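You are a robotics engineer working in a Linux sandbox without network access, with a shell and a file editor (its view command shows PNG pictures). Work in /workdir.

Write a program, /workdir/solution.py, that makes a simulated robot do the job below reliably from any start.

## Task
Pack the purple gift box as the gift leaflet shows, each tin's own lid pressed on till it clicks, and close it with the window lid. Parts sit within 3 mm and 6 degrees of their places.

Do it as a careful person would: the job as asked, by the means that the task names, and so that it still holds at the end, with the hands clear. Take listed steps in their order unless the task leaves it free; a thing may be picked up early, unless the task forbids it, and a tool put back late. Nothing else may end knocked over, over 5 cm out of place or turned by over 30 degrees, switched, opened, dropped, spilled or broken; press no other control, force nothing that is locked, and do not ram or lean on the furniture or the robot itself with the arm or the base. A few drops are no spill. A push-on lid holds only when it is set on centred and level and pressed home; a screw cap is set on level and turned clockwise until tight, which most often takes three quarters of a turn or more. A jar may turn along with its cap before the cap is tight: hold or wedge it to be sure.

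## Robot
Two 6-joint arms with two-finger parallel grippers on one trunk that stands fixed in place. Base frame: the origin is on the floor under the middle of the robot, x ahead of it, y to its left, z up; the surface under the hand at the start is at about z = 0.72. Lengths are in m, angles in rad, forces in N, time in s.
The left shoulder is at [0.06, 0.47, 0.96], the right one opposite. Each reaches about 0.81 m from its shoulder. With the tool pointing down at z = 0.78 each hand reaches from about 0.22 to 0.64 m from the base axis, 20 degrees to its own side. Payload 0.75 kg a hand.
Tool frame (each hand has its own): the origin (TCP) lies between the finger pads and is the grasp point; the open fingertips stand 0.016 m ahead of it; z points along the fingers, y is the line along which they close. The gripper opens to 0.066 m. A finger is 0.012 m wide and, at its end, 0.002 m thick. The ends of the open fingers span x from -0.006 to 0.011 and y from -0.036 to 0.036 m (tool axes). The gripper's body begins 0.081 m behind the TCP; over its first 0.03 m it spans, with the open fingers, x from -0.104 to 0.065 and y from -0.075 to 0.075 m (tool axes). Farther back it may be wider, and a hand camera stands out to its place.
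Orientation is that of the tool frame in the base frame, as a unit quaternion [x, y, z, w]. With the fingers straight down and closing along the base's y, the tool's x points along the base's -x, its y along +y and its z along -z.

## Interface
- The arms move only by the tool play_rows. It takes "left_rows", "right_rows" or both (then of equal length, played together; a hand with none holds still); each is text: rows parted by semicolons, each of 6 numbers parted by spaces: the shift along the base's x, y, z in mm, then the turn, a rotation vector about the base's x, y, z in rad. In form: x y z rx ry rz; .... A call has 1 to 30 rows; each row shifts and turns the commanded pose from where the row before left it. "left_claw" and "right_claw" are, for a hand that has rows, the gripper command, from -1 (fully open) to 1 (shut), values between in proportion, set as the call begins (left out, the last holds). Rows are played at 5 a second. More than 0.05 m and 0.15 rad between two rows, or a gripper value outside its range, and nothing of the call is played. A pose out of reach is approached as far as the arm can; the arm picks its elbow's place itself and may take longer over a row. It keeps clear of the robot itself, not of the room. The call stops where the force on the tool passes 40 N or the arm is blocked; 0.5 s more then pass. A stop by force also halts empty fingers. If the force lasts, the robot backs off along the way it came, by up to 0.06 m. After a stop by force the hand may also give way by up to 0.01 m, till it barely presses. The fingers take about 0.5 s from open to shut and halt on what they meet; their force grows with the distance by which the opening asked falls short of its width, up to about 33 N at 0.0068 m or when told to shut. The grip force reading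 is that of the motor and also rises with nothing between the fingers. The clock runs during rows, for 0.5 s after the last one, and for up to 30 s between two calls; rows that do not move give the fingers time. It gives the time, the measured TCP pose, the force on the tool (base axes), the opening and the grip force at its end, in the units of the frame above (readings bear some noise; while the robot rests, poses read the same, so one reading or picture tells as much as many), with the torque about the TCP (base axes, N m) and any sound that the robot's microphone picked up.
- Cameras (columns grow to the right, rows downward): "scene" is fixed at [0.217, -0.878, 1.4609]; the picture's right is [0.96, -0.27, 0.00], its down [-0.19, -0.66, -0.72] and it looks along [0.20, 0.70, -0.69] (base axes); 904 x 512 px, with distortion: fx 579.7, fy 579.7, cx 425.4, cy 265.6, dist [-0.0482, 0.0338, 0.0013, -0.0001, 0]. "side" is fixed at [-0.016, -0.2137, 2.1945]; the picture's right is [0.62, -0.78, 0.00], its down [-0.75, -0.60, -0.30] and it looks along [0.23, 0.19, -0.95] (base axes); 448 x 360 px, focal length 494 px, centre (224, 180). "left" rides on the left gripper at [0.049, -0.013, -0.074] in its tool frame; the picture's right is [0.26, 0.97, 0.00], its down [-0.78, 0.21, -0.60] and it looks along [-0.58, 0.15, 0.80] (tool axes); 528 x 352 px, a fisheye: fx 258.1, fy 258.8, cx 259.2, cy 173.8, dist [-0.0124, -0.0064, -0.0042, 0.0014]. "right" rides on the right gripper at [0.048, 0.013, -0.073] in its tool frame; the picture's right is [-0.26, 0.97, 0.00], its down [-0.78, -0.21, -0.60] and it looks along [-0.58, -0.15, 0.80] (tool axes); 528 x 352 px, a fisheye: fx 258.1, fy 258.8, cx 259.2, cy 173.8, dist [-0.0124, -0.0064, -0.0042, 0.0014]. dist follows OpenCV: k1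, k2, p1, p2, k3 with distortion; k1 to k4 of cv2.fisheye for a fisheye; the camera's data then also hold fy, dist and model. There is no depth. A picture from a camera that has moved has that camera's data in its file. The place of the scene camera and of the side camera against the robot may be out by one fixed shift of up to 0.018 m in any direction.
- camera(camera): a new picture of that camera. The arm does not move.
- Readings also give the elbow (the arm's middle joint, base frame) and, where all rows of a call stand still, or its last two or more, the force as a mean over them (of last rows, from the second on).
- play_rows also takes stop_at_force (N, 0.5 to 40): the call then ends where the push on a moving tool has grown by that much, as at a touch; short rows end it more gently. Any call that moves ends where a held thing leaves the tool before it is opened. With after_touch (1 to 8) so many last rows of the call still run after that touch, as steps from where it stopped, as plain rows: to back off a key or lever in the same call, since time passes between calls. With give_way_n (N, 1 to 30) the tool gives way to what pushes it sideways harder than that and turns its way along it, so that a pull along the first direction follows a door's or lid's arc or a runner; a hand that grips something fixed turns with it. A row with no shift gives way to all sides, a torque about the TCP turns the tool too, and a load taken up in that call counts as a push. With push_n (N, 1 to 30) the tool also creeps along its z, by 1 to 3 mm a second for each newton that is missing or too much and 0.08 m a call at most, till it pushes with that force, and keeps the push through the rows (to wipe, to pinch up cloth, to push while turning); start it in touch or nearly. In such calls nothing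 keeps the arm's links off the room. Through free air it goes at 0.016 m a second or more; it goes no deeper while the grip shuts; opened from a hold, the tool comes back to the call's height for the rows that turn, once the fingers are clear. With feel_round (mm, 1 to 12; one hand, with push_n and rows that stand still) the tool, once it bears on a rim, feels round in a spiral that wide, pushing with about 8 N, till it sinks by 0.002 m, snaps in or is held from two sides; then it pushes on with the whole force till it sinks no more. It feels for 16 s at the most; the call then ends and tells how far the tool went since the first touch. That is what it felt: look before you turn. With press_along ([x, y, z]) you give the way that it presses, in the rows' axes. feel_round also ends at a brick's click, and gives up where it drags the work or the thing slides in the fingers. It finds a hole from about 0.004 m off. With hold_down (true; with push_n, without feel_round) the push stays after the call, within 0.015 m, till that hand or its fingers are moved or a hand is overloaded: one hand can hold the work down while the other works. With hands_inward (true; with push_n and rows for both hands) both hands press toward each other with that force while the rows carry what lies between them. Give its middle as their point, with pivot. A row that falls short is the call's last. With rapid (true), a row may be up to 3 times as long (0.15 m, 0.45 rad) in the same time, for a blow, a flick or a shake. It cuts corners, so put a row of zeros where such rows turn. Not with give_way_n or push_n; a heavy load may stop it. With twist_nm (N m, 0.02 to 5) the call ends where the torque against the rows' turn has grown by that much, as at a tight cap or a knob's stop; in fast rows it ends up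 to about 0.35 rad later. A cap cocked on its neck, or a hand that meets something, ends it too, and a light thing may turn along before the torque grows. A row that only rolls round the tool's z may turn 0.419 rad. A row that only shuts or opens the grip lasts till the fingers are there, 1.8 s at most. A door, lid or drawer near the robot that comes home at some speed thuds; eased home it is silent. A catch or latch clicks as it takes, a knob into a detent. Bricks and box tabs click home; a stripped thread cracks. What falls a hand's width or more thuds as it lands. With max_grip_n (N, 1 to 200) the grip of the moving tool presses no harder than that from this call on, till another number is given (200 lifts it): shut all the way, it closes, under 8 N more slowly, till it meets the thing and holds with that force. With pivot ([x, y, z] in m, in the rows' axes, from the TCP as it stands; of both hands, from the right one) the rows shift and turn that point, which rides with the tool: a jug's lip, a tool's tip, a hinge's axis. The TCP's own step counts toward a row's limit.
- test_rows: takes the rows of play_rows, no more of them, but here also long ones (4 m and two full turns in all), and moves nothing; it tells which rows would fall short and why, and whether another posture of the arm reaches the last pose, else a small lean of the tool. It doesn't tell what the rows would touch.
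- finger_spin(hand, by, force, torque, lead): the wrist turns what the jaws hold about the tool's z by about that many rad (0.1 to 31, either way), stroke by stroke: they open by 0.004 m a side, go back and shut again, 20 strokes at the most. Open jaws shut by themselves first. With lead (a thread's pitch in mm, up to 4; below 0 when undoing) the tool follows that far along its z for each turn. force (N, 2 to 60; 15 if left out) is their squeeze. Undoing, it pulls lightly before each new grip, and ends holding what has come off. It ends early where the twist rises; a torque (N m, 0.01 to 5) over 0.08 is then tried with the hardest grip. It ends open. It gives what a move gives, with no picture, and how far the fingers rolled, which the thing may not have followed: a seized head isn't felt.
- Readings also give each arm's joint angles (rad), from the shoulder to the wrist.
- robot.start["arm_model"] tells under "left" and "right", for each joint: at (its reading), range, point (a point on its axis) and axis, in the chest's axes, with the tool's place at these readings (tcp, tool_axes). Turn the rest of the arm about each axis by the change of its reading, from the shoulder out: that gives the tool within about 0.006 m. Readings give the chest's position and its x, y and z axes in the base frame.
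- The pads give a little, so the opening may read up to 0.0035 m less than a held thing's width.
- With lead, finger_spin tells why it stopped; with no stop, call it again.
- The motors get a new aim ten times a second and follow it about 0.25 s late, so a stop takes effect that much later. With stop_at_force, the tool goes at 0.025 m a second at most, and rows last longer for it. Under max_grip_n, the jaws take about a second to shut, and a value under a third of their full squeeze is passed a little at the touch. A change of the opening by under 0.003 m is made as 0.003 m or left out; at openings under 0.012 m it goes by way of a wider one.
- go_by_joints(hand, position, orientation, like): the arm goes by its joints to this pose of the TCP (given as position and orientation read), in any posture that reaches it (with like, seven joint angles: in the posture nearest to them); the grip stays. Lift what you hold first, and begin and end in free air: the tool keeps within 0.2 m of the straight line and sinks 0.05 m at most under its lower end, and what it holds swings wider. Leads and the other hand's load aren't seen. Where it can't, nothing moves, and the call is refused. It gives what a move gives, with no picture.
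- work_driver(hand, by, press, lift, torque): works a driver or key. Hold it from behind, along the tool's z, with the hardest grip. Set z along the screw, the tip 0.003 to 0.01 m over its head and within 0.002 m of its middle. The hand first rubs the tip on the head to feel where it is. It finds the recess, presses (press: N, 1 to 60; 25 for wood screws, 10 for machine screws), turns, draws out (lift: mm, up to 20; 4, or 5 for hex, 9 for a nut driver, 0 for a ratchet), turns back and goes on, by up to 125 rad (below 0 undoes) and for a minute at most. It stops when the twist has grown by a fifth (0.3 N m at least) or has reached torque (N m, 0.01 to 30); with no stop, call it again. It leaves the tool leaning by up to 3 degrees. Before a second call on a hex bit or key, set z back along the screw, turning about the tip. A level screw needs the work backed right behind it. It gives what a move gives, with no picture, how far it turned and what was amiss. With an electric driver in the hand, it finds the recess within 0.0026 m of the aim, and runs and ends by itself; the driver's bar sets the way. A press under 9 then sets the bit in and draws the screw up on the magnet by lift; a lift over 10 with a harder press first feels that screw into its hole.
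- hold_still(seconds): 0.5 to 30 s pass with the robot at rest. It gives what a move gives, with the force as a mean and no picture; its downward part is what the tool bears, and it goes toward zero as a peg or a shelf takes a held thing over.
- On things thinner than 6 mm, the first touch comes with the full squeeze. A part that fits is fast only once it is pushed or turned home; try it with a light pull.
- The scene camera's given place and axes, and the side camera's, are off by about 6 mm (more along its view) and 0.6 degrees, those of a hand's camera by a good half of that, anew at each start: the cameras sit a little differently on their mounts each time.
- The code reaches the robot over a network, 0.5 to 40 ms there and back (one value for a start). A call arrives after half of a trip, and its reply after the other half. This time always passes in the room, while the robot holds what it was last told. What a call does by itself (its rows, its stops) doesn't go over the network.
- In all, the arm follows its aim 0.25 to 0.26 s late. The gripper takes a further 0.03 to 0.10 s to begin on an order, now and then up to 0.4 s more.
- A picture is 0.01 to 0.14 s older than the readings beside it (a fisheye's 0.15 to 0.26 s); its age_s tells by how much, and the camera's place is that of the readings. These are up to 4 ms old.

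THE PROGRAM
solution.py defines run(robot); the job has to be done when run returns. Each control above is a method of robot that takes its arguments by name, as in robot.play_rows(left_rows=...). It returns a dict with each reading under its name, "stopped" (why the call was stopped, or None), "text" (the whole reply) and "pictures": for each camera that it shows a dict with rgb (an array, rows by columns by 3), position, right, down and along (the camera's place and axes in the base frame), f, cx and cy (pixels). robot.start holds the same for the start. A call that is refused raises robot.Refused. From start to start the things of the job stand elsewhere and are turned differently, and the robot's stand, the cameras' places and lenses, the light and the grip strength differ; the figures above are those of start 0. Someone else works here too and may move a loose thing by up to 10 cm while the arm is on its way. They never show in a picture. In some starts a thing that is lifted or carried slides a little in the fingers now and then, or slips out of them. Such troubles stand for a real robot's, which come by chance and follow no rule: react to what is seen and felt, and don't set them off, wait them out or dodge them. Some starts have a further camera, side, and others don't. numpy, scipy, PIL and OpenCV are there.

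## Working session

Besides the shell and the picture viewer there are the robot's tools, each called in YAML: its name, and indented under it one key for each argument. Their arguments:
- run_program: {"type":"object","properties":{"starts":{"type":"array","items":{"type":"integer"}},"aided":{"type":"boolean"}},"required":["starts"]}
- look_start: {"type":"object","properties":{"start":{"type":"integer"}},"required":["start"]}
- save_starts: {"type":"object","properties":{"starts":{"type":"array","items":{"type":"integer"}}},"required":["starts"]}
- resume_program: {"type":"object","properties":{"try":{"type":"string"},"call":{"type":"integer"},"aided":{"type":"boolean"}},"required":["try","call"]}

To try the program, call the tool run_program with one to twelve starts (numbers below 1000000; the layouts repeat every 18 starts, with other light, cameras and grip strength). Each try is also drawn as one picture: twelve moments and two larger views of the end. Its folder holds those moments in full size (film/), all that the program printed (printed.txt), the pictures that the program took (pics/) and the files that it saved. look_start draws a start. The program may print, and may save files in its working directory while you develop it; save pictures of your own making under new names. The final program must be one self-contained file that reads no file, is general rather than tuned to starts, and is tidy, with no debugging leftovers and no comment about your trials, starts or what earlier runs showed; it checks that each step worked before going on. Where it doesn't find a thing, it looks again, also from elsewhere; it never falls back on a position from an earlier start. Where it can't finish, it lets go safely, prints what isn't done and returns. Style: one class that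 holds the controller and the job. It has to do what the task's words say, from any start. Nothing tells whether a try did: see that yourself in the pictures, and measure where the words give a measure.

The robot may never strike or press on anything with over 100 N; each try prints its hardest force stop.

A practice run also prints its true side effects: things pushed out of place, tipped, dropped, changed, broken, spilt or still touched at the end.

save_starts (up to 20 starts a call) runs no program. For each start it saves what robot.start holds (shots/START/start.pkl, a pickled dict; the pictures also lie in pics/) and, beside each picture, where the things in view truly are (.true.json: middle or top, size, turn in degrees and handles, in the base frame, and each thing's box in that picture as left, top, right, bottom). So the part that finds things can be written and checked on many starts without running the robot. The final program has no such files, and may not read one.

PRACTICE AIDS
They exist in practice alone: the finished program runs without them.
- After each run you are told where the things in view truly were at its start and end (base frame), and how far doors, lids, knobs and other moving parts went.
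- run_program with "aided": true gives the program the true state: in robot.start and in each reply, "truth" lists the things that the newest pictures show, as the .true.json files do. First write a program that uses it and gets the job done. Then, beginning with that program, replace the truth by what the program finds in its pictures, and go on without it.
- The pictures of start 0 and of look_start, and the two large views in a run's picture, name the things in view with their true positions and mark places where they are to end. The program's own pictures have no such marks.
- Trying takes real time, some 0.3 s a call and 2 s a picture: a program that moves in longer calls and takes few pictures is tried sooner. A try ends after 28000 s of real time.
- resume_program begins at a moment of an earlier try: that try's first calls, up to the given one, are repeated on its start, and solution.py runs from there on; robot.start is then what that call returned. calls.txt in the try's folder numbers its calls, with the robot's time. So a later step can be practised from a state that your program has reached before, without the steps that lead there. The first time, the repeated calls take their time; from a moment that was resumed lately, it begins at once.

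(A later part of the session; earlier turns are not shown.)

```bash
cd /workdir; cat > tmp/sumry.py <<'EOF'
import sys,glob,re
for a in sys.argv[1:]:
  for f in sorted(glob.glob('/workdir/runs/%s/log.txt'%(a.replace('_','_start') if '_' in a else a+'_*'))):
    print('==',f.split('/')[-2]); row={}
    for l in open(f):
        t=l.split('] ',1)[-1].strip(); n=lambda s:[float(x) for x in re.findall(r'-?\d+\.?\d*(?:e-?\d+)?',s)]
        if t.startswith('plan'): row=dict(lean=t.split('lean ')[1].split()[0],hand='L' if 'left' in t else 'R',held=[])
        elif t.startswith('seen'): row['seen']='foot'+t.split('foot')[1].replace(' tilt ',' t').replace(' score ',' s')
        elif t.startswith('pic'): pic=t.split()[1]
        elif t.startswith('held') and 'held' in row: v=n(t); row['held'].append('%.1f,%.1f,%.0f(%.1f)'%(v[0],v[2],v[4],v[6]))
        elif t.startswith('box'): row['box']='%d/%d'%tuple(n(t)[:2])
        elif t.startswith('-1 '): v=n(t); row['at']='%.1f,%.1f,%.1f'%tuple(v[1:4])
        elif t.startswith('depth'): row['depth']=t.split()[1]
        elif t.startswith('SEAT'): print(pic,row.get('hand'),row.get('lean'),row.get('seen'),'|',' '.join(row.get('held',[])),'| at',row.get('at'),'d',row.get('depth'),row.get('box'),re.sub(r'\s+',' ',t[5:]))
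        elif t.startswith(('MISHAP','real','Trace')) or (t.startswith('!!') and 'snap' not in t): print(pic,t[:170])
EOF
python3 tmp/sumry.py 018 | uniq -f1; grep -E "sight|find" runs/018_start18/log.txt | grep -v pic | sed -n '22,36p'
```

```text
== 018_start18
53 L 0.00 foot 5.1 t0.00 s0.69 | -0.6,-1.1,15(0.6) 0.1,-0.1,5(0.7) -2.4,-0.8,-178(0.7) | at 2.1,-0.9,0.6 d 4.1 193/227 red cup [1. 0.] 0.74 [(0.725, 0)]
58 L 0.00 foot 7.7 t0.00 s0.67 | -0.2,-0.5,-1(0.6) -0.2,0.5,5(0.7) 0.0,-0.2,-14(0.7) | at 0.9,-0.8,1.4 d 0.3 239/284 red cup [0.7 0.2] 0.76 [(0.725, 0)]
63 L 0.15 foot 7.6 t0.00 s0.71 | 0.1,-0.2,-5(0.6) 0.1,-0.3,9(0.6) -1.4,-0.9,-108(0.6) | at -0.4,-3.0,3.0 d 1.0 203/262 red cup [0.8 0.1] 0.73 [(0.725, 0)]
73 L 0.42 foot 6.2 t0.00 s0.73 | 0.2,-1.2,6(0.6) -0.1,-0.9,-2(0.6) -0.3,0.3,-12(0.6) | at 0.3,-0.2,0.7 d 2.2 109/150 red cup [ 0.6 -0.4] 0.69 [(0.725, 0)]
78 L 0.00 foot 3.9 t0.19 s0.79 | 0.1,-0.9,-8(0.6) -0.3,0.0,-58(0.6) 0.0,0.0,0(0.7) | at 1.8,-0.9,-0.4 d 1.5 174/217 refill [-0.8 0.3] 0.72 [(0.728, 0)]
83 L 0.00 foot 6.7 t0.00 s0.77 | -1.3,-0.1,-15(0.7) 0.3,0.0,1(0.7) -0.7,0.2,-11(0.7) | at -0.8,-0.1,-0.9 d 4.6 226/280 refill [-0.7 -0.5] 0.77 [(0.728, 0)]
88 L 0.15 foot 5.8 t0.00 s0.65 | -1.0,-0.1,-20(0.7) 1.7,-1.7,84(0.7) -0.9,1.1,-80(0.7) | at 3.1,-2.7,5.2 d -2.5 210/267 refill [-1.5 -0.8] 0.51 [(0.727, 21)]
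93 L 0.42 foot 6.6 t0.00 s0.73 | -0.8,0.1,-29(0.7) 0.8,-0.1,6(0.7) -0.5,0.1,-5(0.6) | at 0.6,1.4,-1.0 d 3.7 120/169 refill [-0.3 1.4] 0.69 [(0.728, 0)]
98 R 0.00 foot 6.0 t0.00 s0.59 | -0.3,0.3,4(0.4) -0.4,0.2,-4(0.4) 0.5,-0.3,-6(0.5) | at 1.2,1.1,1.6 d 0.0 201/243 pink melt [-0.1 1.6] 0.67 [(0.725, 0)]
103 R 0.00 foot 5.9 t0.00 s0.60 | -2.4,0.3,-2(0.3) -0.2,-0.3,-10(0.3) 0.7,-0.2,79(0.4) | at -0.9,-0.3,0.6 d 0.5 176/241 green melt [0.6 1.3] 0.60 [(0.725, 0)]
108 R -0.30 foot -0.8 t0.00 s0.70 | 0.3,-0.7,2(0.7) -1.2,-2.0,-85(0.4) 0.3,-0.6,-3(0.4) | at -0.7,0.7,1.2 d -0.1 109/132 orange melt [-0.3 0.5] 0.63 [(0.725, 0)]
113 R -0.15 foot 7.4 t0.00 s0.64 | -1.8,-0.9,-18(0.6) 0.0,0.4,1(0.6) -0.0,-0.2,-2(0.6) | at -0.2,-1.3,0.8 d 5.5 109/130 blue tube [1.2 0.7] 0.63 [(0.725, 0)]
118 R 0.15 foot 7.9 t0.00 s0.73 | 0.2,-0.4,-3(0.7) 0.1,0.3,9(0.7) -0.1,-0.1,3(0.8) | at 0.4,-0.1,-1.5 d 5.0 58/94 gold tin [-1.3 0.6] 0.77 [(0.725, 0)]
123 R -0.15 foot -0.2 t0.00 s0.76 | -1.7,-0.0,-33(0.8) -0.7,0.1,-10(0.8) 0.1,0.2,-4(0.8) | at -0.5,0.5,-1.3 d 3.3 115/162 black tin [-1.2 0.2] 0.75 [(0.725, 0)]
128 R 0.00 foot 8.3 t0.00 s0.66 | 0.1,0.1,-9(0.6) 0.2,-0.2,10(0.6) 0.1,-0.4,-2(0.6) | at -1.0,1.5,-0.4 d 6.9 105/158 silver tin [-0.5 -0.9] 0.66 [(0.725, 0)]
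133 R 0.15 foot 5.5 t0.00 s0.59 | -1.6,0.1,6(0.5) -0.8,-0.1,-11(0.8) 0.1,0.3,-7(0.7) | at 0.9,-0.6,0.2 d 0.9 52/90 gold lid [ 0.3 -0.1] 0.74
139 R 0.00 foot 6.6 t0.00 s0.60 | -0.9,-1.0,-3(0.6) 0.5,-0.4,-4(0.7) -0.1,0.1,4(0.7) | at 0.0,0.0,0.4 d 7.2 80/115 black lid [-0. -1.7] 0.63
145 R 0.00 foot 5.3 t0.00 s0.77 | -1.4,-0.4,-4(0.7) 0.0,-1.0,-28(0.7) 0.6,-0.4,-6(0.8) | at -0.3,0.4,0.4 d 9.5 75/116 silver lid [0. 0.] 0.70
163 MISHAP the gift box is not to be seen
217 real 861
== 018_start25
53 R 0.15 foot 5.6 t0.27 s0.69 | -1.2,-1.6,-6(0.7) 0.0,0.1,-3(0.7) -0.7,-0.0,-77(0.6) | at -0.1,1.2,1.6 d 2.2 129/185 red cup [-0.7 0.8] 0.74 [(0.725, 0)]
61 R 0.15 foot 1.5 t0.00 s0.74 | 0.5,-0.4,-0(0.7) 0.0,-0.1,-6(0.6) -1.4,1.1,-64(0.6) | at 0.0,0.2,0.0 d 3.5 185/258 red cup [-0.7 0.4] 0.72 [(0.725, 0)]
69 R 0.15 foot 1.4 t0.00 s0.74 | 0.1,-0.5,-2(0.7) -0.2,0.0,0(0.6) 0.2,-0.1,2(0.7) | at 2.4,2.1,2.3 d -1.1 260/322 red cup [-3.7 -3.7] 0.68 [(0.724, 12)]
69 MISHAP the red cup doesn't sit in its place
76 R 0.00 foot 9.9 t0.24 s0.72 | 1.4,-0.6,32(0.7) -0.1,0.5,3(0.7) -0.3,-0.2,13(0.7) | at -0.9,-1.4,-0.9 d 3.8 264/330 red cup [ 0.6 -0.6] 0.76 [(0.725, 0)]
84 R 0.15 foot 1.5 t0.00 s0.74 | -0.2,-0.3,-1(0.7) -0.0,-0.2,0(0.7) -1.9,-0.7,-181(0.7) | at 1.8,1.4,2.5 d 2.7 233/285 red cup [-0.2 -0.5] 0.72 [(0.725, 0)]
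92 R 0.15 foot 0.4 t0.00 s0.69 | -0.8,0.4,-20(0.6) 1.0,-1.4,81(0.6) -1.3,1.4,-89(0.6) | at 0.8,1.8,3.0 d 1.3 104/171 refill [-2.1 -0.1] 0.82 [(0.728, 0)]
100 R 0.15 foot -1.7 t0.00 s0.71 | -2.8,-0.7,-24(0.6) 0.3,-0.6,-3(0.6) -0.1,0.1,2(0.7) | at 0.2,1.2,0.3 d 0.9 202/264 refill [-0.2 -1.1] 0.82 [(0.728, 0)]
108 R 0.15 foot -0.0 t0.00 s0.67 | -0.7,0.0,-17(0.6) 0.5,-0.0,-2(0.6) -0.3,0.0,-4(0.7) | at 0.4,0.3,0.4 d 2.2 231/296 refill [-0.7 -0.3] 0.78 [(0.728, 0)]
116 R 0.15 foot 0.2 t0.00 s0.74 | -0.5,0.2,-17(0.6) -0.0,-0.1,-0(0.6) -0.2,-0.1,-4(0.7) | at -1.0,-0.1,-0.4 d 1.9 224/269 refill [-1. -0.3] 0.79 [(0.728, 0)]
121 R 0.30 foot 6.0 t0.00 s0.63 | -0.6,0.2,6(0.6) 0.1,-0.1,-5(0.5) -0.3,0.1,-2(0.6) | at 1.7,-0.3,1.0 d 2.8 66/104 pink melt [ 0.1 -1.2] 0.62 [(0.725, 0)]
126 R 0.15 foot 6.0 t0.00 s0.57 | -0.4,-0.3,8(0.4) 0.5,-0.1,3(0.4) -0.1,-0.2,6(0.5) | at 0.2,-1.8,0.2 d 1.3 122/186 green melt [-0.4 -1. ] 0.59 [(0.725, 0)]
135 R 0.00 foot 6.6 t0.00 s0.48 | -0.0,0.3,14(0.4) 0.2,0.2,12(0.4) -0.2,-0.2,-9(0.5) | at -0.7,0.2,0.9 d 1.1 135/222 orange melt [-0.5 -1. ] 0.62 [(0.725, 0)]
140 R 0.00 foot 7.0 t0.00 s0.67 | -1.3,0.1,-9(0.6) -0.4,0.4,-2(0.6) -0.1,-0.2,-14(0.7) | at 0.5,-0.9,0.1 d 1.3 194/231 blue tube [-1. 0.2] 0.68 [(0.725, 0)]
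145 R 0.00 foot 1.5 t0.00 s0.71 | 0.1,-0.1,-7(0.7) -0.3,0.3,-1(0.7) -0.0,-0.0,-5(0.7) | at 2.5,0.5,2.5 d 0.7 83/116 gold tin [-0.1 -0.1] 0.73 [(0.725, 0)]
150 R 0.00 foot 6.3 t0.00 s0.75 | -1.0,0.7,-17(0.6) 0.6,-1.3,-49(0.7) 0.3,0.1,64(0.7) | at 0.7,1.1,0.2 d 5.5 122/181 black tin [-1. -1.1] 0.76 [(0.725, 0)]
155 R 0.42 foot 7.3 t0.00 s0.66 | -0.2,-1.0,-8(0.6) 1.0,-0.1,22(0.6) -0.0,-0.0,-0(0.7) | at 0.9,1.1,1.4 d 2.8 99/140 silver tin [-1.7 -0.9] 0.65 [(0.725, 0)]
160 R 0.00 foot 5.0 t0.00 s0.75 | -0.2,-1.0,10(0.7) -0.1,1.0,-3(0.7) -0.2,0.2,5(0.6) | at 0.5,-1.0,-1.3 d 9.9 60/97 gold lid [-0.4 -0.3] 0.69
170 R 0.00 foot 6.3 t0.00 s0.57 | 0.1,0.7,-10(0.5) 1.8,-2.0,-69(0.6) 0.7,0.8,16(0.6) | at 1.0,1.0,1.6 d 2.2 124/186 black lid [ 0. -0.9] 0.57
171 MISHAP the black lid didn't click
178 R 0.00 foot 32.8 t0.00 s0.62 | -1.0,-0.5,10(0.5) 0.5,0.1,-1(0.5) 0.0,-0.3,0(0.5) | at -0.4,-0.7,-1.1 d 11.0 110/166 black lid [1.9 0.7] 0.63
184 R 0.00 foot 5.0 t0.00 s0.81 | -0.5,-0.5,-7(0.7) -0.1,-0.6,-3(0.7) 0.6,-0.0,1(0.7) | at -1.3,1.3,-0.0 d 1.1 131/170 silver lid [-0.4 -1.6] 0.73
185 MISHAP the silver lid didn't click
192 R 0.00 foot 35.0 t0.00 s0.83 | 0.4,-0.2,10(0.8) -0.1,0.3,5(0.7) -1.9,0.0,-171(0.7) | at -0.4,-0.9,-0.9 d 7.0 122/166 silver lid [-0.3 1.1] 0.77
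193 MISHAP the silver lid didn't click
200 R 0.00 foot 33.9 t0.00 s0.69 | 3.7,0.6,28(0.6) -1.2,-0.4,-9(0.7) -0.4,-0.6,-42(0.7) | at -1.5,-2.0,-0.9 d 2.1 121/165 silver lid [-0.3 0.3] 0.76
231 MISHAP the gift box is not to be seen
286 real 1322
[164] sight left 0.045 0.66 424 438 [ 1.   0.   0.  -1.8  0.5 -4.4]
[693] sight left 0.045 0.27 161 218 [ -1.   -1.3   0.2 -20.4  -6.5   4.5]
[745] sight right 0.045 0.23 36 234 [ 19.5   1.1   3.8 -98.5 -89.2 -30.7]
[745] sight right 0.15 0.23 25 250 [   9.4   -3.3   -1.7  -51.4   22.1 1036.3]
[745] find 0.38 [342. -33.] -104.47124429008001
[747] sight right 0.045 0.24 39 258 [  5.7 -15.5  13.7 -22.8  -6.  -12. ]
[747] sight right 0.15 0.24 39 258 [  5.7 -15.5  13.7 -22.8  -6.  -12. ]
[749] find 0.24 [750.  66.] -154.89153026159244
[750] find 0.24 [333. -36.] -99.88758192903336
[752] find 0.25 [ 747. -213.] -118.22223137321971
[755] find 0.24 [744.  18.] -90.72025720694018
[758] find 0.35 [321. -42.] -104.47124429007994
[760] sight right 0.045 0.25 33 256 [ 34.9  -7.9   7.  -15.9  68.7 -18.8]
[760] sight right 0.15 0.25 33 256 [ 34.9  -7.9   7.  -15.9  68.7 -18.8]
[765] sight right 0.045 0.24 42 247 [ 20.  -18.6  15.9  58.5 -72.9  50.7]
```

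```bash
cd /workdir && git status --short | head && wc -l src/*.py && cat build.sh && ls tmp runs | head -80 && nproc
```

```text
   238 src/a_head.py
   241 src/b_arm.py
   291 src/c_box.py
   147 src/d_survey.py
   102 src/e_parts.py
   213 src/f_plan.py
   191 src/g_handle.py
   143 src/h_cover.py
   112 src/i_job.py
    29 src/x1.py
    36 src/x2.py
    37 src/x3.py
    32 src/x4.py
    65 src/x5.py
   117 src/x6.py
    19 src/x7.py
    18 src/x8.py
    13 src/x9.py
     1 src/xx.py
    45 src/z_dev.py
  2090 total
#!/bin/bash
cd /workdir; cat src/[a-m]_*.py src/z_dev.py src/$1.py > solution.py; python3 -m py_compile solution.py
runs:
002_start7
003_start0
004_start1
004_start13
004_start2
005_start0
006_start0
007_start0
007_start16
007_start5
008_start0
009_start0
010_start0
010_start5
011_start5
012_start0
012_start5
013_start0
014_start0
015_start1
015_start13
015_start7
016_start11
016_start15
016_start20
016_start4
016_start9
017_start18
017_start21
017_start23
017_start24
017_start25
017_start26
017_start28
017_start30
017_start32
018_start18
018_start25

tmp:
a.png
a1.py
a2.py
a3.py
a4.py
a5.py
a6.py
a7.py
a8.py
a9.py
b.png
b1.py
b2.py
b3.py
b4.py
b5.py
b6.py
b7.py
base.py
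boxfit.py
c.png
c1.py
c2.py
c3.py
c4.py
c5.py
c6.py
c7.py
c8.py
c9.py
d1.py
d2.py
d3.py
d4.py
e1.py
e2.py
e3.py
e4.py
e5.py
2bash: git: command not found
```

```bash
cd /workdir && cat src/a_head.py src/b_arm.py
```

```text
"""Packs the candle gift box as its leaflet shows and closes it with the window lid."""
from collections import namedtuple

import cv2
import numpy as np
from scipy.spatial.transform import Rotation

HANDS = ("left", "right")
UP = np.array([0.0, 0.0, 1.0])
TABLE = 0.72
MAT = 0.006
TIP = 0.016
OPEN = 0.066
CRUISE = TABLE + 0.12
STAND = 0.19
LEANS, KNOT_LEANS = (0.0, 0.15, -0.15, 0.3, -0.3, 0.42), (0.0, 0.15, 0.3, 0.42, 0.52, 0.62, 0.7)
TABLE_COLOUR = np.array([0.89, 1.0, 0.86])

# The box, in its own frame: x along the rows, y toward the tins, z = 0 on top of the insert.
INSERT = TABLE + 0.0125
FLOOR = -0.0075
POCKETS = np.array([[x, 0.0442, 0.0287] for x in (-0.069, 0.0, 0.069)]
                   + [[x, -0.0118, 0.0212] for x in (-0.0765, -0.0255, 0.0255, 0.0765)]
                   + [[x, -0.0557, 0.0156] for x in (-0.0765, -0.0255, 0.0255, 0.0765)])
CARD, WALL, FLANGE = (0.1039, 0.0789, 0.002), (0.1063, 0.0813, 0.0072), (0.1129, 0.0879, -0.0072)

# The window lid, from the middle of its window: half length, half width, depth; half the ribbon's width.
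COVER, RIBBON = (0.1107, 0.0858, 0.053), 0.0092

# Round parts: greatest radius, height, how high the fingertips take them, the grip (N), how high they sit
# in the part under them, and their edge circles (height, radius, 1 if seen from outside or -1 if from inside).
Shape = namedtuple("Shape", "radius height tips grip rise edges")
CUP = Shape(0.0205, 0.017, 0.0075, 14, 0, [(0.017, 0.0202, 0), (0.017, 0.0189, 0), (0.0015, 0.0202, 1)])
REFILL = Shape(0.018, 0.0175, 0.008, 14, 0.0015, [(0.0175, 0.0177, 0), (0.002, 0.0178, 1)])
MELT = Shape(0.015, 0.019, 0.006, 14, 0, [(0.019, 0.0121, 0), (0.013, 0.0149, 1)])
TUBE = Shape(0.015, 0.042, 0.017, 16, 0, [(0.042, 0.0145, 0), (0.03, 0.015, 1), (0.012, 0.015, 1), (0.001, 0.0149, 1)])
TIN = Shape(0.028, 0.039, 0.019, 25, 0, [(0.039, 0.026, 0), (0.031, 0.0253, -1), (0.027, 0.0282, 1)])
LID = Shape(0.0285, 0.012, 0.004, 20, 0.028, [(0.012, 0.0273, 0), (0.001, 0.0283, 1)])

# The parts in the leaflet's order: name, shape, pocket, and the ranges of red and of blue over green on its top.
METALS = ("gold", "black", "silver")
LEAFLET = ([("red cup", CUP, pocket, (1.6, 9.0), (0.6, 1.3)) for pocket in (3, 4, 5, 6)]
           + [("refill", REFILL, pocket, (0.9, 1.15), (0.78, 1.05)) for pocket in (3, 4, 5, 6)]
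           + [("pink melt", MELT, 7, (0.95, 1.5), (0.97, 1.16)), ("green melt", MELT, 8, (0.3, 0.85), (0.2, 0.76)),
              ("orange melt", MELT, 9, (0.95, 2.2), (0.0, 0.74)), ("blue tube", TUBE, 10, (0.2, 0.9), (1.15, 3.0))]
           + [(metal + " tin", TIN, pocket, (0.9, 1.15), (0.76, 1.05)) for pocket, metal in enumerate(METALS)]
           + [(metal + " lid", LID, pocket, (0.9, 1.35), (0.2, 1.08)) for pocket, metal in enumerate(METALS)])

# The map of the table: its middle, half its sides and its step.
MAP = (0.52, 0.0, 0.38, 0.66, 0.002)

# Half the width of each joint's friction band (rad).
FRICTION = np.array([0.003, 0.019, 0.0065, 0.002, 0.004, 0.004])

# A finger's outline as its camera sees it, from the middle of its pad (tool axes).
FINGER = np.array([[0.0075, -0.0003, 0.0165], [0.0075, 0.0025, 0.0165], [0.015, 0.026, -0.031], [0.03, 0.036, -0.04],
                   [0.035, 0.06, -0.075], [0.0, 0.0, -0.075], [-0.014, -0.0003, -0.045], [-0.006, -0.0003, 0.0165]])


def turn(vector):
    return cv2.Rodrigues(np.asarray(vector, float))[0]


def turn_of(matrix):
    return Rotation.from_matrix(matrix).as_rotvec()


def frame(matrix, origin):
    result = np.eye(4)
    result[:3, :3], result[:3, 3] = matrix, origin
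    return result


def flat(x, y, z, yaw=0.0):
    return frame(turn([0, 0, yaw]), [x, y, z])


def inverse(pose):
    return frame(pose[:3, :3].T, -pose[:3, :3].T @ pose[:3, 3])


def apply(pose, points):
    return np.asarray(points) @ pose[:3, :3].T + pose[:3, 3]


def nudged(pose, step):
    """The pose shifted and turned about its own origin, along the base's axes."""
    return frame(turn(step[3:]) @ pose[:3, :3], pose[:3, 3] + step[:3])


def lifted(pose, height):
    return frame(pose[:3, :3], pose[:3, 3] + height * UP)


def tilt_of(pose):
    return np.arccos(np.clip(pose[2, 2], -1, 1))


def difference(a, b):
    return np.r_[a[:3, 3] - b[:3, 3], turn_of(a[:3, :3] @ b[:3, :3].T)]


def yaw_of(pose):
    return np.arctan2(pose[1, 0], pose[0, 0])


def wrap(angle, period=2 * np.pi):
    return (angle + period / 2) % period - period / 2


def skew(v):
    return np.array([[0, -v[2], v[1]], [v[2], 0, -v[0]], [-v[1], v[0], 0]])


def attitude(yaw, lean):
    """Tool axes with level jaws, the fingers leaning from straight down toward the given yaw."""
    cy, sy, cl, sl = np.cos(yaw), np.sin(yaw), np.cos(lean), np.sin(lean)
    return np.array([[-cy * cl, -sy, cy * sl], [-sy * cl, cy, sy * sl], [-sl, 0, -cl]])


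def firmness(spread, axes=np.eye(3), lever=np.zeros(3)):
    """Weight of a belief in a pose whose spreads hold along the given axes, at a point off its origin."""
    change = np.block([[axes.T, -axes.T @ skew(lever)], [np.zeros((3, 3)), axes.T]])
    return change.T @ np.diag(np.asarray(spread, float) ** -2) @ change


def ring(count):
    angles = np.arange(count) * 2 * np.pi / count
    return np.c_[np.cos(angles), np.sin(angles), np.zeros(count)]


def polygon(corners, count=6):
    """Points along the sides of a closed figure."""
    return np.concatenate([np.linspace(a, b, count, endpoint=False) for a, b in zip(corners, np.roll(corners, -1, 0))])


def rectangle(half_x, half_y, z=0.0, count=24):
    """Points along a rectangle's sides, short of its corners, and the outward direction at each."""
    outward = np.repeat(ring(4).round(), count, axis=0)
    along = np.cross(UP, outward) * np.tile(np.linspace(-0.95, 0.95, count), 4)[:, None]
    return (outward + along) * [half_x, half_y, 0] + z * UP, outward


def pixels(view, points):
    """Where points of the base frame show in a picture."""
    p = apply(inverse(view["pose"]), points)
    x, y, z = p[..., 0], p[..., 1], p[..., 2]
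    k = view.get("dist", np.zeros(5))
    if view.get("model") == "fisheye":
        r = np.hypot(x, y) + 1e-12
        t = np.arctan2(r, z)
        t2 = np.minimum(t * t, 2.0)
        s = t * (1 + t2 * (k[0] + t2 * (k[1] + t2 * (k[2] + t2 * k[3])))) / r
        a, b = x * s, y * s
    else:
        x, y = x / np.maximum(z, 1e-3), y / np.maximum(z, 1e-3)
        r2 = np.minimum(x * x + y * y, 1.5)
        s = 1 + r2 * (k[0] + r2 * (k[1] + r2 * k[4]))
        a = x * s + 2 * k[2] * x * y + k[3] * (r2 + 2 * x * x)
        b = y * s + k[2] * (r2 + 2 * y * y) + 2 * k[3] * x * y
    return np.stack([view["f"] * a + view["cx"], view.get("fy", view["f"]) * b + view["cy"]], -1)


def sample(image, uv):
    """The image's values at the given places, zero outside it."""
    uv = np.clip(uv, -50, 2000).astype(np.float32)
    grid = uv.reshape(len(uv), -1, 2)
    values = cv2.remap(image, grid[..., 0], grid[..., 1], cv2.INTER_LINEAR)
    return values.reshape(uv.shape[:-1] + image.shape[2:])


def blank(mask, outline, margin=3):
    corners = [np.round(np.clip(outline, -2000, 2000)).astype(np.int32)]
    cv2.fillPoly(mask, corners, 0)
    cv2.polylines(mask, corners, True, 0, 2 * margin)


def plane(pose, half_x, half_y, step):
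    """A grid of points on the xy plane of a frame; rows run along y, columns along x."""
    nx, ny = int(round(half_x / step)), int(round(half_y / step))
    x, y = np.meshgrid(np.arange(-nx, nx + 1) * step, np.arange(-ny, ny + 1) * step)
    return apply(pose, np.stack([x, y, 0 * x], -1))


def disc(radius):
    return cv2.getStructuringElement(cv2.MORPH_ELLIPSE, (2 * int(radius / MAP[4]) + 1,) * 2)


def signed_distance(mask):
    """Distance of each map cell from the mask's border, positive inside."""
    inside, outside = (cv2.distanceTransform(np.uint8(side), cv2.DIST_L2, 5) for side in (mask > 0, mask == 0))
    return np.clip(inside - outside, -500, 500) * MAP[4]


def beyond(pose, halves, points):
    """How far points lie outside a level rectangle."""
    excess = np.abs(apply(inverse(pose), points)[..., :2]) - halves[:2]
    return np.linalg.norm(np.maximum(excess, 0), axis=-1) + np.minimum(excess.max(-1), 0)


def edge_directions(image, softness):
    """For each pixel, how strong its edge is (up to 1) and which way it runs (as a doubled angle)."""
    dx, dy = cv2.Sobel(image, -1, 1, 0) / 4, cv2.Sobel(image, -1, 0, 1) / 4
    field = np.dstack([(dx * dx - dy * dy).sum(2), (2 * dx * dy).sum(2)])
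    size = np.sqrt(np.linalg.norm(field, axis=2, keepdims=True)) + 1e-3
    return field / size / (size + softness)


def materials(image):
    """Masks of the table's green, the mats' cork, the box's purple and the ribbon's yellow."""
    r, g, b = cv2.split(image + 1)
    r, b = r / g, b / g
    green = (r > 0.78) & (r < 0.97) & (b > 0.76) & (b < 0.96) & (g > 25) & (g < 245)
    cork = (r > 1.22) & (r < 1.7) & (b > 0.6) & (b < 0.87) & (g > 18)
    purple = (r > 1.1) & (b > 1.05) & (b > 0.7 * r)
    yellow = (r > 0.95) & (r < 1.35) & (b < 0.7)
    return np.dstack([green, cork, purple, yellow]).astype(np.float32)


class Packer:
    def __init__(self, robot):
        self.robot = robot
        self.reading = robot.start
        self.links, self.command, self.aim, self.bias, self.heading = {}, {}, {}, {}, {}
        self.errors = {hand: np.zeros(12) for hand in HANDS}
        self.sightings = []
        self.places = []
        self.covariance = None
        self.balance = {}
        self.box = self.cover = self.ground = self.station = self.working = self.load = None
        self.clicks = 0
        self.scenery = np.zeros((0, 4))
        self.parts = [dict(name=name, shape=shape, pocket=pocket, colour=np.array([red, blue]),
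                           pose=None, seat=None, tried=[]) for name, shape, pocket, red, blue in LEAFLET]
        for hand in HANDS:
            self.read_links(hand)
            self.adopt_command(hand)

    # ---------------------------------------------------------------- kinematics

    def read_links(self, hand):
        model = self.robot.start["arm_model"][hand]
        used = [0, 1, 3, 4, 5, 6]
        chest = np.array(self.robot.start["chest position"]).round(3)
        points = np.array(model["point"])[used] + chest
        tcp = np.array(model["tcp"]) + chest
        axes, at = np.array(model["axis"])[used], np.array(model["at"])[used]
        upper, fore, last = points[2] - points[1], points[4] - points[2], tcp - points[4]
        side = np.cross(UP, points[4] - points[1])
        signs = np.sign((axes * [UP, side, side, fore, side, last]).sum(1))
        lengths = np.linalg.norm([upper, fore, last], axis=1)
        out = np.cross(side, UP) / np.linalg.norm(side)
        self.links[hand] = dict(
            shoulder=points[1], lengths=lengths, signs=signs,
            crook=np.arctan2(upper @ out, upper[2]) - at[1] * signs[1],
            limits=np.sort(np.array(model["range"])[used] * signs[:, None], axis=1))

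    def forward(self, hand, q, at=None):
        """The tool's pose at the joint angles q, and the Jacobian of the TCP or of another point."""
        link = self.links[hand]
        waist = turn([0, 0, q[0]])
        fore = waist @ turn([0, q[1] + q[2], 0])
        rolled = fore @ turn([0, 0, q[3]])
        tool = rolled @ turn([0, q[4], 0]) @ turn([0, 0, q[5]])
        upper = q[1] + link["crook"]
        elbow = link["shoulder"] + link["lengths"][0] * (waist @ [np.sin(upper), 0, np.cos(upper)])
        wrist = elbow + link["lengths"][1] * fore[:, 2]
        tcp = wrist + link["lengths"][2] * tool[:, 2]
        axes = np.array([UP, waist[:, 1], waist[:, 1], fore[:, 2], rolled[:, 1], tool[:, 2]])
        origins = np.array([link["shoulder"], link["shoulder"], elbow, wrist, wrist, wrist])
        return frame(tool, tcp), np.r_[np.cross(axes, (tcp if at is None else at) - origins).T, axes.T]

    def solve(self, hand, pose):
        """Joint angles for a tool pose (elbow up), and how far the wrist is from the shoulder."""
        link = self.links[hand]
        a, b, c = link["lengths"]
        wrist = pose[:3, 3] - c * pose[:3, 2] - link["shoulder"]
        span = np.linalg.norm(wrist)
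        bend = np.arccos(np.clip((span ** 2 - a * a - b * b) / (2 * a * b), -1, 1))
        waist = np.arctan2(wrist[1], wrist[0])
        upper = np.arctan2(np.hypot(*wrist[:2]), wrist[2]) - np.arctan2(b * np.sin(bend), a + b * np.cos(bend))
        m = (turn([0, 0, waist]) @ turn([0, upper + bend, 0])).T @ pose[:3, :3]
        q = [waist, upper - link["crook"], bend + link["crook"], np.arctan2(m[1, 2], m[0, 2]),
             np.arccos(np.clip(m[2, 2], -1, 1)), np.arctan2(m[2, 1], -m[2, 0])]
        return np.array(q), span

    def joints_for(self, hand, pose):
        """The joint readings at which the tool truly has this pose."""
        return self.solve(hand, pose)[0] - self.errors[hand][:6]

    def slack(self, hand, pose):
        """Positive where the pose is well within reach: the least margin, in metres of stretch."""
        q, span = self.solve(hand, pose)
        q = q - self.errors[hand][:6]
        limits = self.links[hand]["limits"]
        spare = min(np.min(q - limits[:, 0]), np.min(limits[:, 1] - q)) - 0.08
        spare = min(spare, 1.3 - abs(q[3]), q[4] - 0.3)
        return min(self.links[hand]["lengths"][:2].sum() - 0.008 - span, span - 0.2, spare * 0.2)

    def read_tool(self, hand):
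        axes = Rotation.from_quat(self.reading[hand + "_orientation"]).as_matrix()
        return frame(axes, self.reading[hand + "_position"])

    def joints(self, hand):
        """The joint angles that agree best with all that the arm reads."""
        q = np.array(self.reading[hand + "_joint angles"])[[0, 1, 3, 4, 5, 6]] * self.links[hand]["signs"]
        pose, jacobian = self.forward(hand, q)
        weights = np.array([0.00015] * 3 + [0.0012] * 3) ** -2
        information = jacobian.T @ (jacobian * weights[:, None]) + np.eye(6) / 0.0006 ** 2
        return q + np.linalg.solve(information, jacobian.T @ (weights * difference(self.read_tool(hand), pose)))

    def tool(self, hand):
        """The true pose of the tool."""
        return self.forward(hand, self.joints(hand) + self.errors[hand][:6])[0]

    # ---------------------------------------------------------------- motion

    def band(self, hand, q):
        """Middle and half width of the lead that the command needs over the joints to move them."""
        load = -self.forward(hand, q)[1][2, 1] / 0.55
        half = FRICTION.copy()
        half[1] *= 0.25 + 0.75 * load
        return np.array([0, -0.024 * load, -0.006, 0, 0, 0]), half

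    def adopt_command(self, hand):
        """Takes the arm's present pose as its commanded one, as after a stop."""
        self.command[hand] = self.read_tool(hand)
        self.aim[hand] = self.joints(hand)
        self.bias[hand] = np.zeros(6)
        self.heading[hand] = np.zeros(6)

    def rebase(self, hand, pose=None):
        """Goes to a pose by the joints, after which the commanded pose is known exactly."""
        pose = self.read_tool(hand) if pose is None else pose
        quaternion = Rotation.from_matrix(pose[:3, :3]).as_quat()
        self.reading = self.robot.go_by_joints(hand=hand, position=pose[:3, 3].tolist(), orientation=quaternion.tolist())
        self.adopt_command(hand)
        self.command[hand], self.aim[hand] = pose, self.solve(hand, pose)[0]

    def play(self, hand, aims, **options):
        """Plays one row for each set of commanded joint angles."""
        for first in range(0, len(aims), 30):
            rows = []
            for aim in aims[first:first + 30]:
                pose = self.forward(hand, aim)[0]
                step = difference(pose, self.command[hand]) * [1000, 1000, 1000, 1, 1, 1]
                rows.append(" ".join("%.5f" % value for value in step))
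                self.command[hand], self.aim[hand] = pose, aim
            self.reading = self.robot.play_rows(**{hand + "_rows": ";".join(rows)}, **options)
            self.clicks += "snap" in str(self.reading.get("heard"))
            if self.reading["stopped"] or "out of reach" in self.reading["text"]:
                self.adopt_command(hand)
                raise RuntimeError("the %s arm stopped: %s" % (hand, self.reading["stopped"] or "out of reach"))

    def spaced(self, hand, aims, stride):
        """The way through these joint aims, cut into rows of at most the given length."""
        rows, last = [], self.aim[hand]
        for aim in aims:
            jacobian = self.forward(hand, (last + aim) / 2)[1]
            step = jacobian @ (aim - last)
            count = max(np.linalg.norm(step[:3]) / stride, np.linalg.norm(step[3:]) / 0.125,
                        np.abs(aim - last).max() / 0.14, 1)
            count = int(np.ceil(count))
            rows += [last + (aim - last) * (i + 1) / count for i in range(count)]
            last = aim
        return rows

    def follow(self, hand, path, stride=0.035, rest=0, learn=True, **options):
        """Moves through a list of joint readings, leading each joint by its friction."""
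        last = self.joints(hand)
        heading, aims = self.heading[hand].copy(), []
        for q in path:
            moving = np.abs(q - last) > 0.0004
            heading[moving] = np.sign(q - last)[moving]
            middle, half = self.band(hand, q)
            aim = q + middle + heading * half + self.bias[hand]
            aim[2] = max(aim[2], self.links[hand]["crook"] + 0.17)
            aims.append(aim)
            last = q
        rows = self.spaced(hand, aims, stride)
        self.play(hand, rows + rows[-1:] * rest, **options)
        q = self.joints(hand)
        middle, half = self.band(hand, q)
        self.heading[hand] = heading
        if learn:
            self.bias[hand] = self.aim[hand] - q - middle - heading * half

    def line(self, hand, goal, start=None):
        """Joint readings along the straight way to a pose."""
        start = self.tool(hand) if start is None else start
        step = difference(goal, start)
        count = int(np.ceil(max(np.linalg.norm(step[:3]) / 0.03, np.linalg.norm(step[3:]) / 0.12, 1)))
        return [self.joints_for(hand, nudged(start, step * (i + 1) / count)) for i in range(count)]

    def move(self, hand, goal, stride=0.015, learn=True):
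        self.follow(hand, self.line(hand, goal), stride, 1, learn)

    def travel(self, hand, goal, hang=TIP):
        """Rises over what is in the way of all that hangs below the tool, crosses by the joints and comes down."""
        here = self.tool(hand)
        height = self.skyline(hand, here, goal) + hang + 0.02
        first, second = self.raised(hand, here, height), self.raised(hand, goal, height)
        a, b = self.joints_for(hand, first), self.joints_for(hand, second)
        count = int(np.ceil(max(np.abs(b - a).max() / 0.12, np.linalg.norm(first[:3, 3] - second[:3, 3]) / 0.03, 1)))
        path = self.line(hand, first) if first[2, 3] > here[2, 3] + 0.002 else []
        for share in np.arange(1, count + 1) / count:
            q = a + (b - a) * share
            for _ in range(2):
                pose = self.forward(hand, q + self.errors[hand][:6])[0]
                if pose[2, 3] < min(first[2, 3], second[2, 3]) - 0.002:
                    q = self.joints_for(hand, self.raised(hand, pose, min(first[2, 3], second[2, 3])))
            path.append(q)
        if second[2, 3] > goal[2, 3] + 0.002:
            path += self.line(hand, goal, second)
        self.follow(hand, path, rest=1)

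    def skyline(self, hand, start, goal):
        """The height of the tallest thing near the way between two poses."""
        if self.ground is None:
            return CRUISE - TIP
        a, b = self.solve(hand, start)[0], self.solve(hand, goal)[0]
        way = np.array([self.forward(hand, q)[0][:2, 3] for q in np.linspace(a, b, 12)])
        things = self.obstacles(scenery=False)
        gaps = np.linalg.norm(things[:, None, :2] - way, axis=2).min(1) - things[:, 2]
        return things[gaps < 0.07, 3].max(initial=TABLE + 0.015)

    def home(self, hand):
        return frame(attitude(0, 0), self.links[hand]["shoulder"] + [0.27, 0, 0.02])

    def use(self, hand):
        """Parks the other arm so that this one has the table to itself."""
        if self.working not in (None, hand):
            self.rise(self.working, CRUISE + 0.04)
            self.travel(self.working, self.home(self.working))
        self.working = hand

    def rise(self, hand, height):
        if self.tool(hand)[2, 3] < height - 0.005:
            self.move(hand, self.raised(hand, self.tool(hand), height), 0.025)

    def distance(self, hand, points):
        """How far places are from the arm's shoulder, seen from above."""
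        return np.linalg.norm(np.asarray(points)[..., :2] - self.links[hand]["shoulder"][:2], axis=-1)

    def bearing(self, hand, point):
        x, y = point[:2] - self.links[hand]["shoulder"][:2]
        return np.arctan2(y, x)

    def raised(self, hand, pose, height):
        """The pose lifted to a height, and drawn in as far as the arm's reach calls for."""
        if pose[2, 3] >= height:
            return pose
        return self.drawn_in(hand, frame(pose[:3, :3], [*pose[:2, 3], height]))

    def drawn_in(self, hand, pose):
        link = self.links[hand]
        wrist = pose[:3, 3] - link["lengths"][2] * pose[:3, 2] - link["shoulder"]
        limit = np.sqrt((link["lengths"][:2].sum() - 0.009) ** 2 - wrist[2] ** 2)
        excess = max(0, 1 - limit / np.hypot(*wrist[:2]))
        return frame(pose[:3, :3], pose[:3, 3] - excess * wrist * [1, 1, 0])

    def sink(self, hand, depth):
        """Lowers the tool step by step till it meets something; gives how far it went."""
        start = self.tool(hand)
        lead = self.aim[hand] - self.joints_for(hand, start)
        for drop in np.arange(0.003, depth + 0.002, 0.003):
            self.play(hand, [self.joints_for(hand, lifted(start, -drop)) + lead] * 2)
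            gone = start[2, 3] - self.tool(hand)[2, 3]
            self.note("   sink %.0f: %.1f" % (drop * 1000, gone * 1000), self.reading[hand + "_force"])
            if gone < drop - 0.002:
                break
        return gone

    def grip(self, hand, width, force=200, rows=3):
        """Opens or shuts the fingers; gives the opening that they come to."""
        claw = {hand + "_claw": float(np.clip(1 - 2 * width / OPEN, -1, 1))}
        self.play(hand, [self.aim[hand]] * rows, max_grip_n=force, **claw)
        return self.reading[hand + "_opening"]
```

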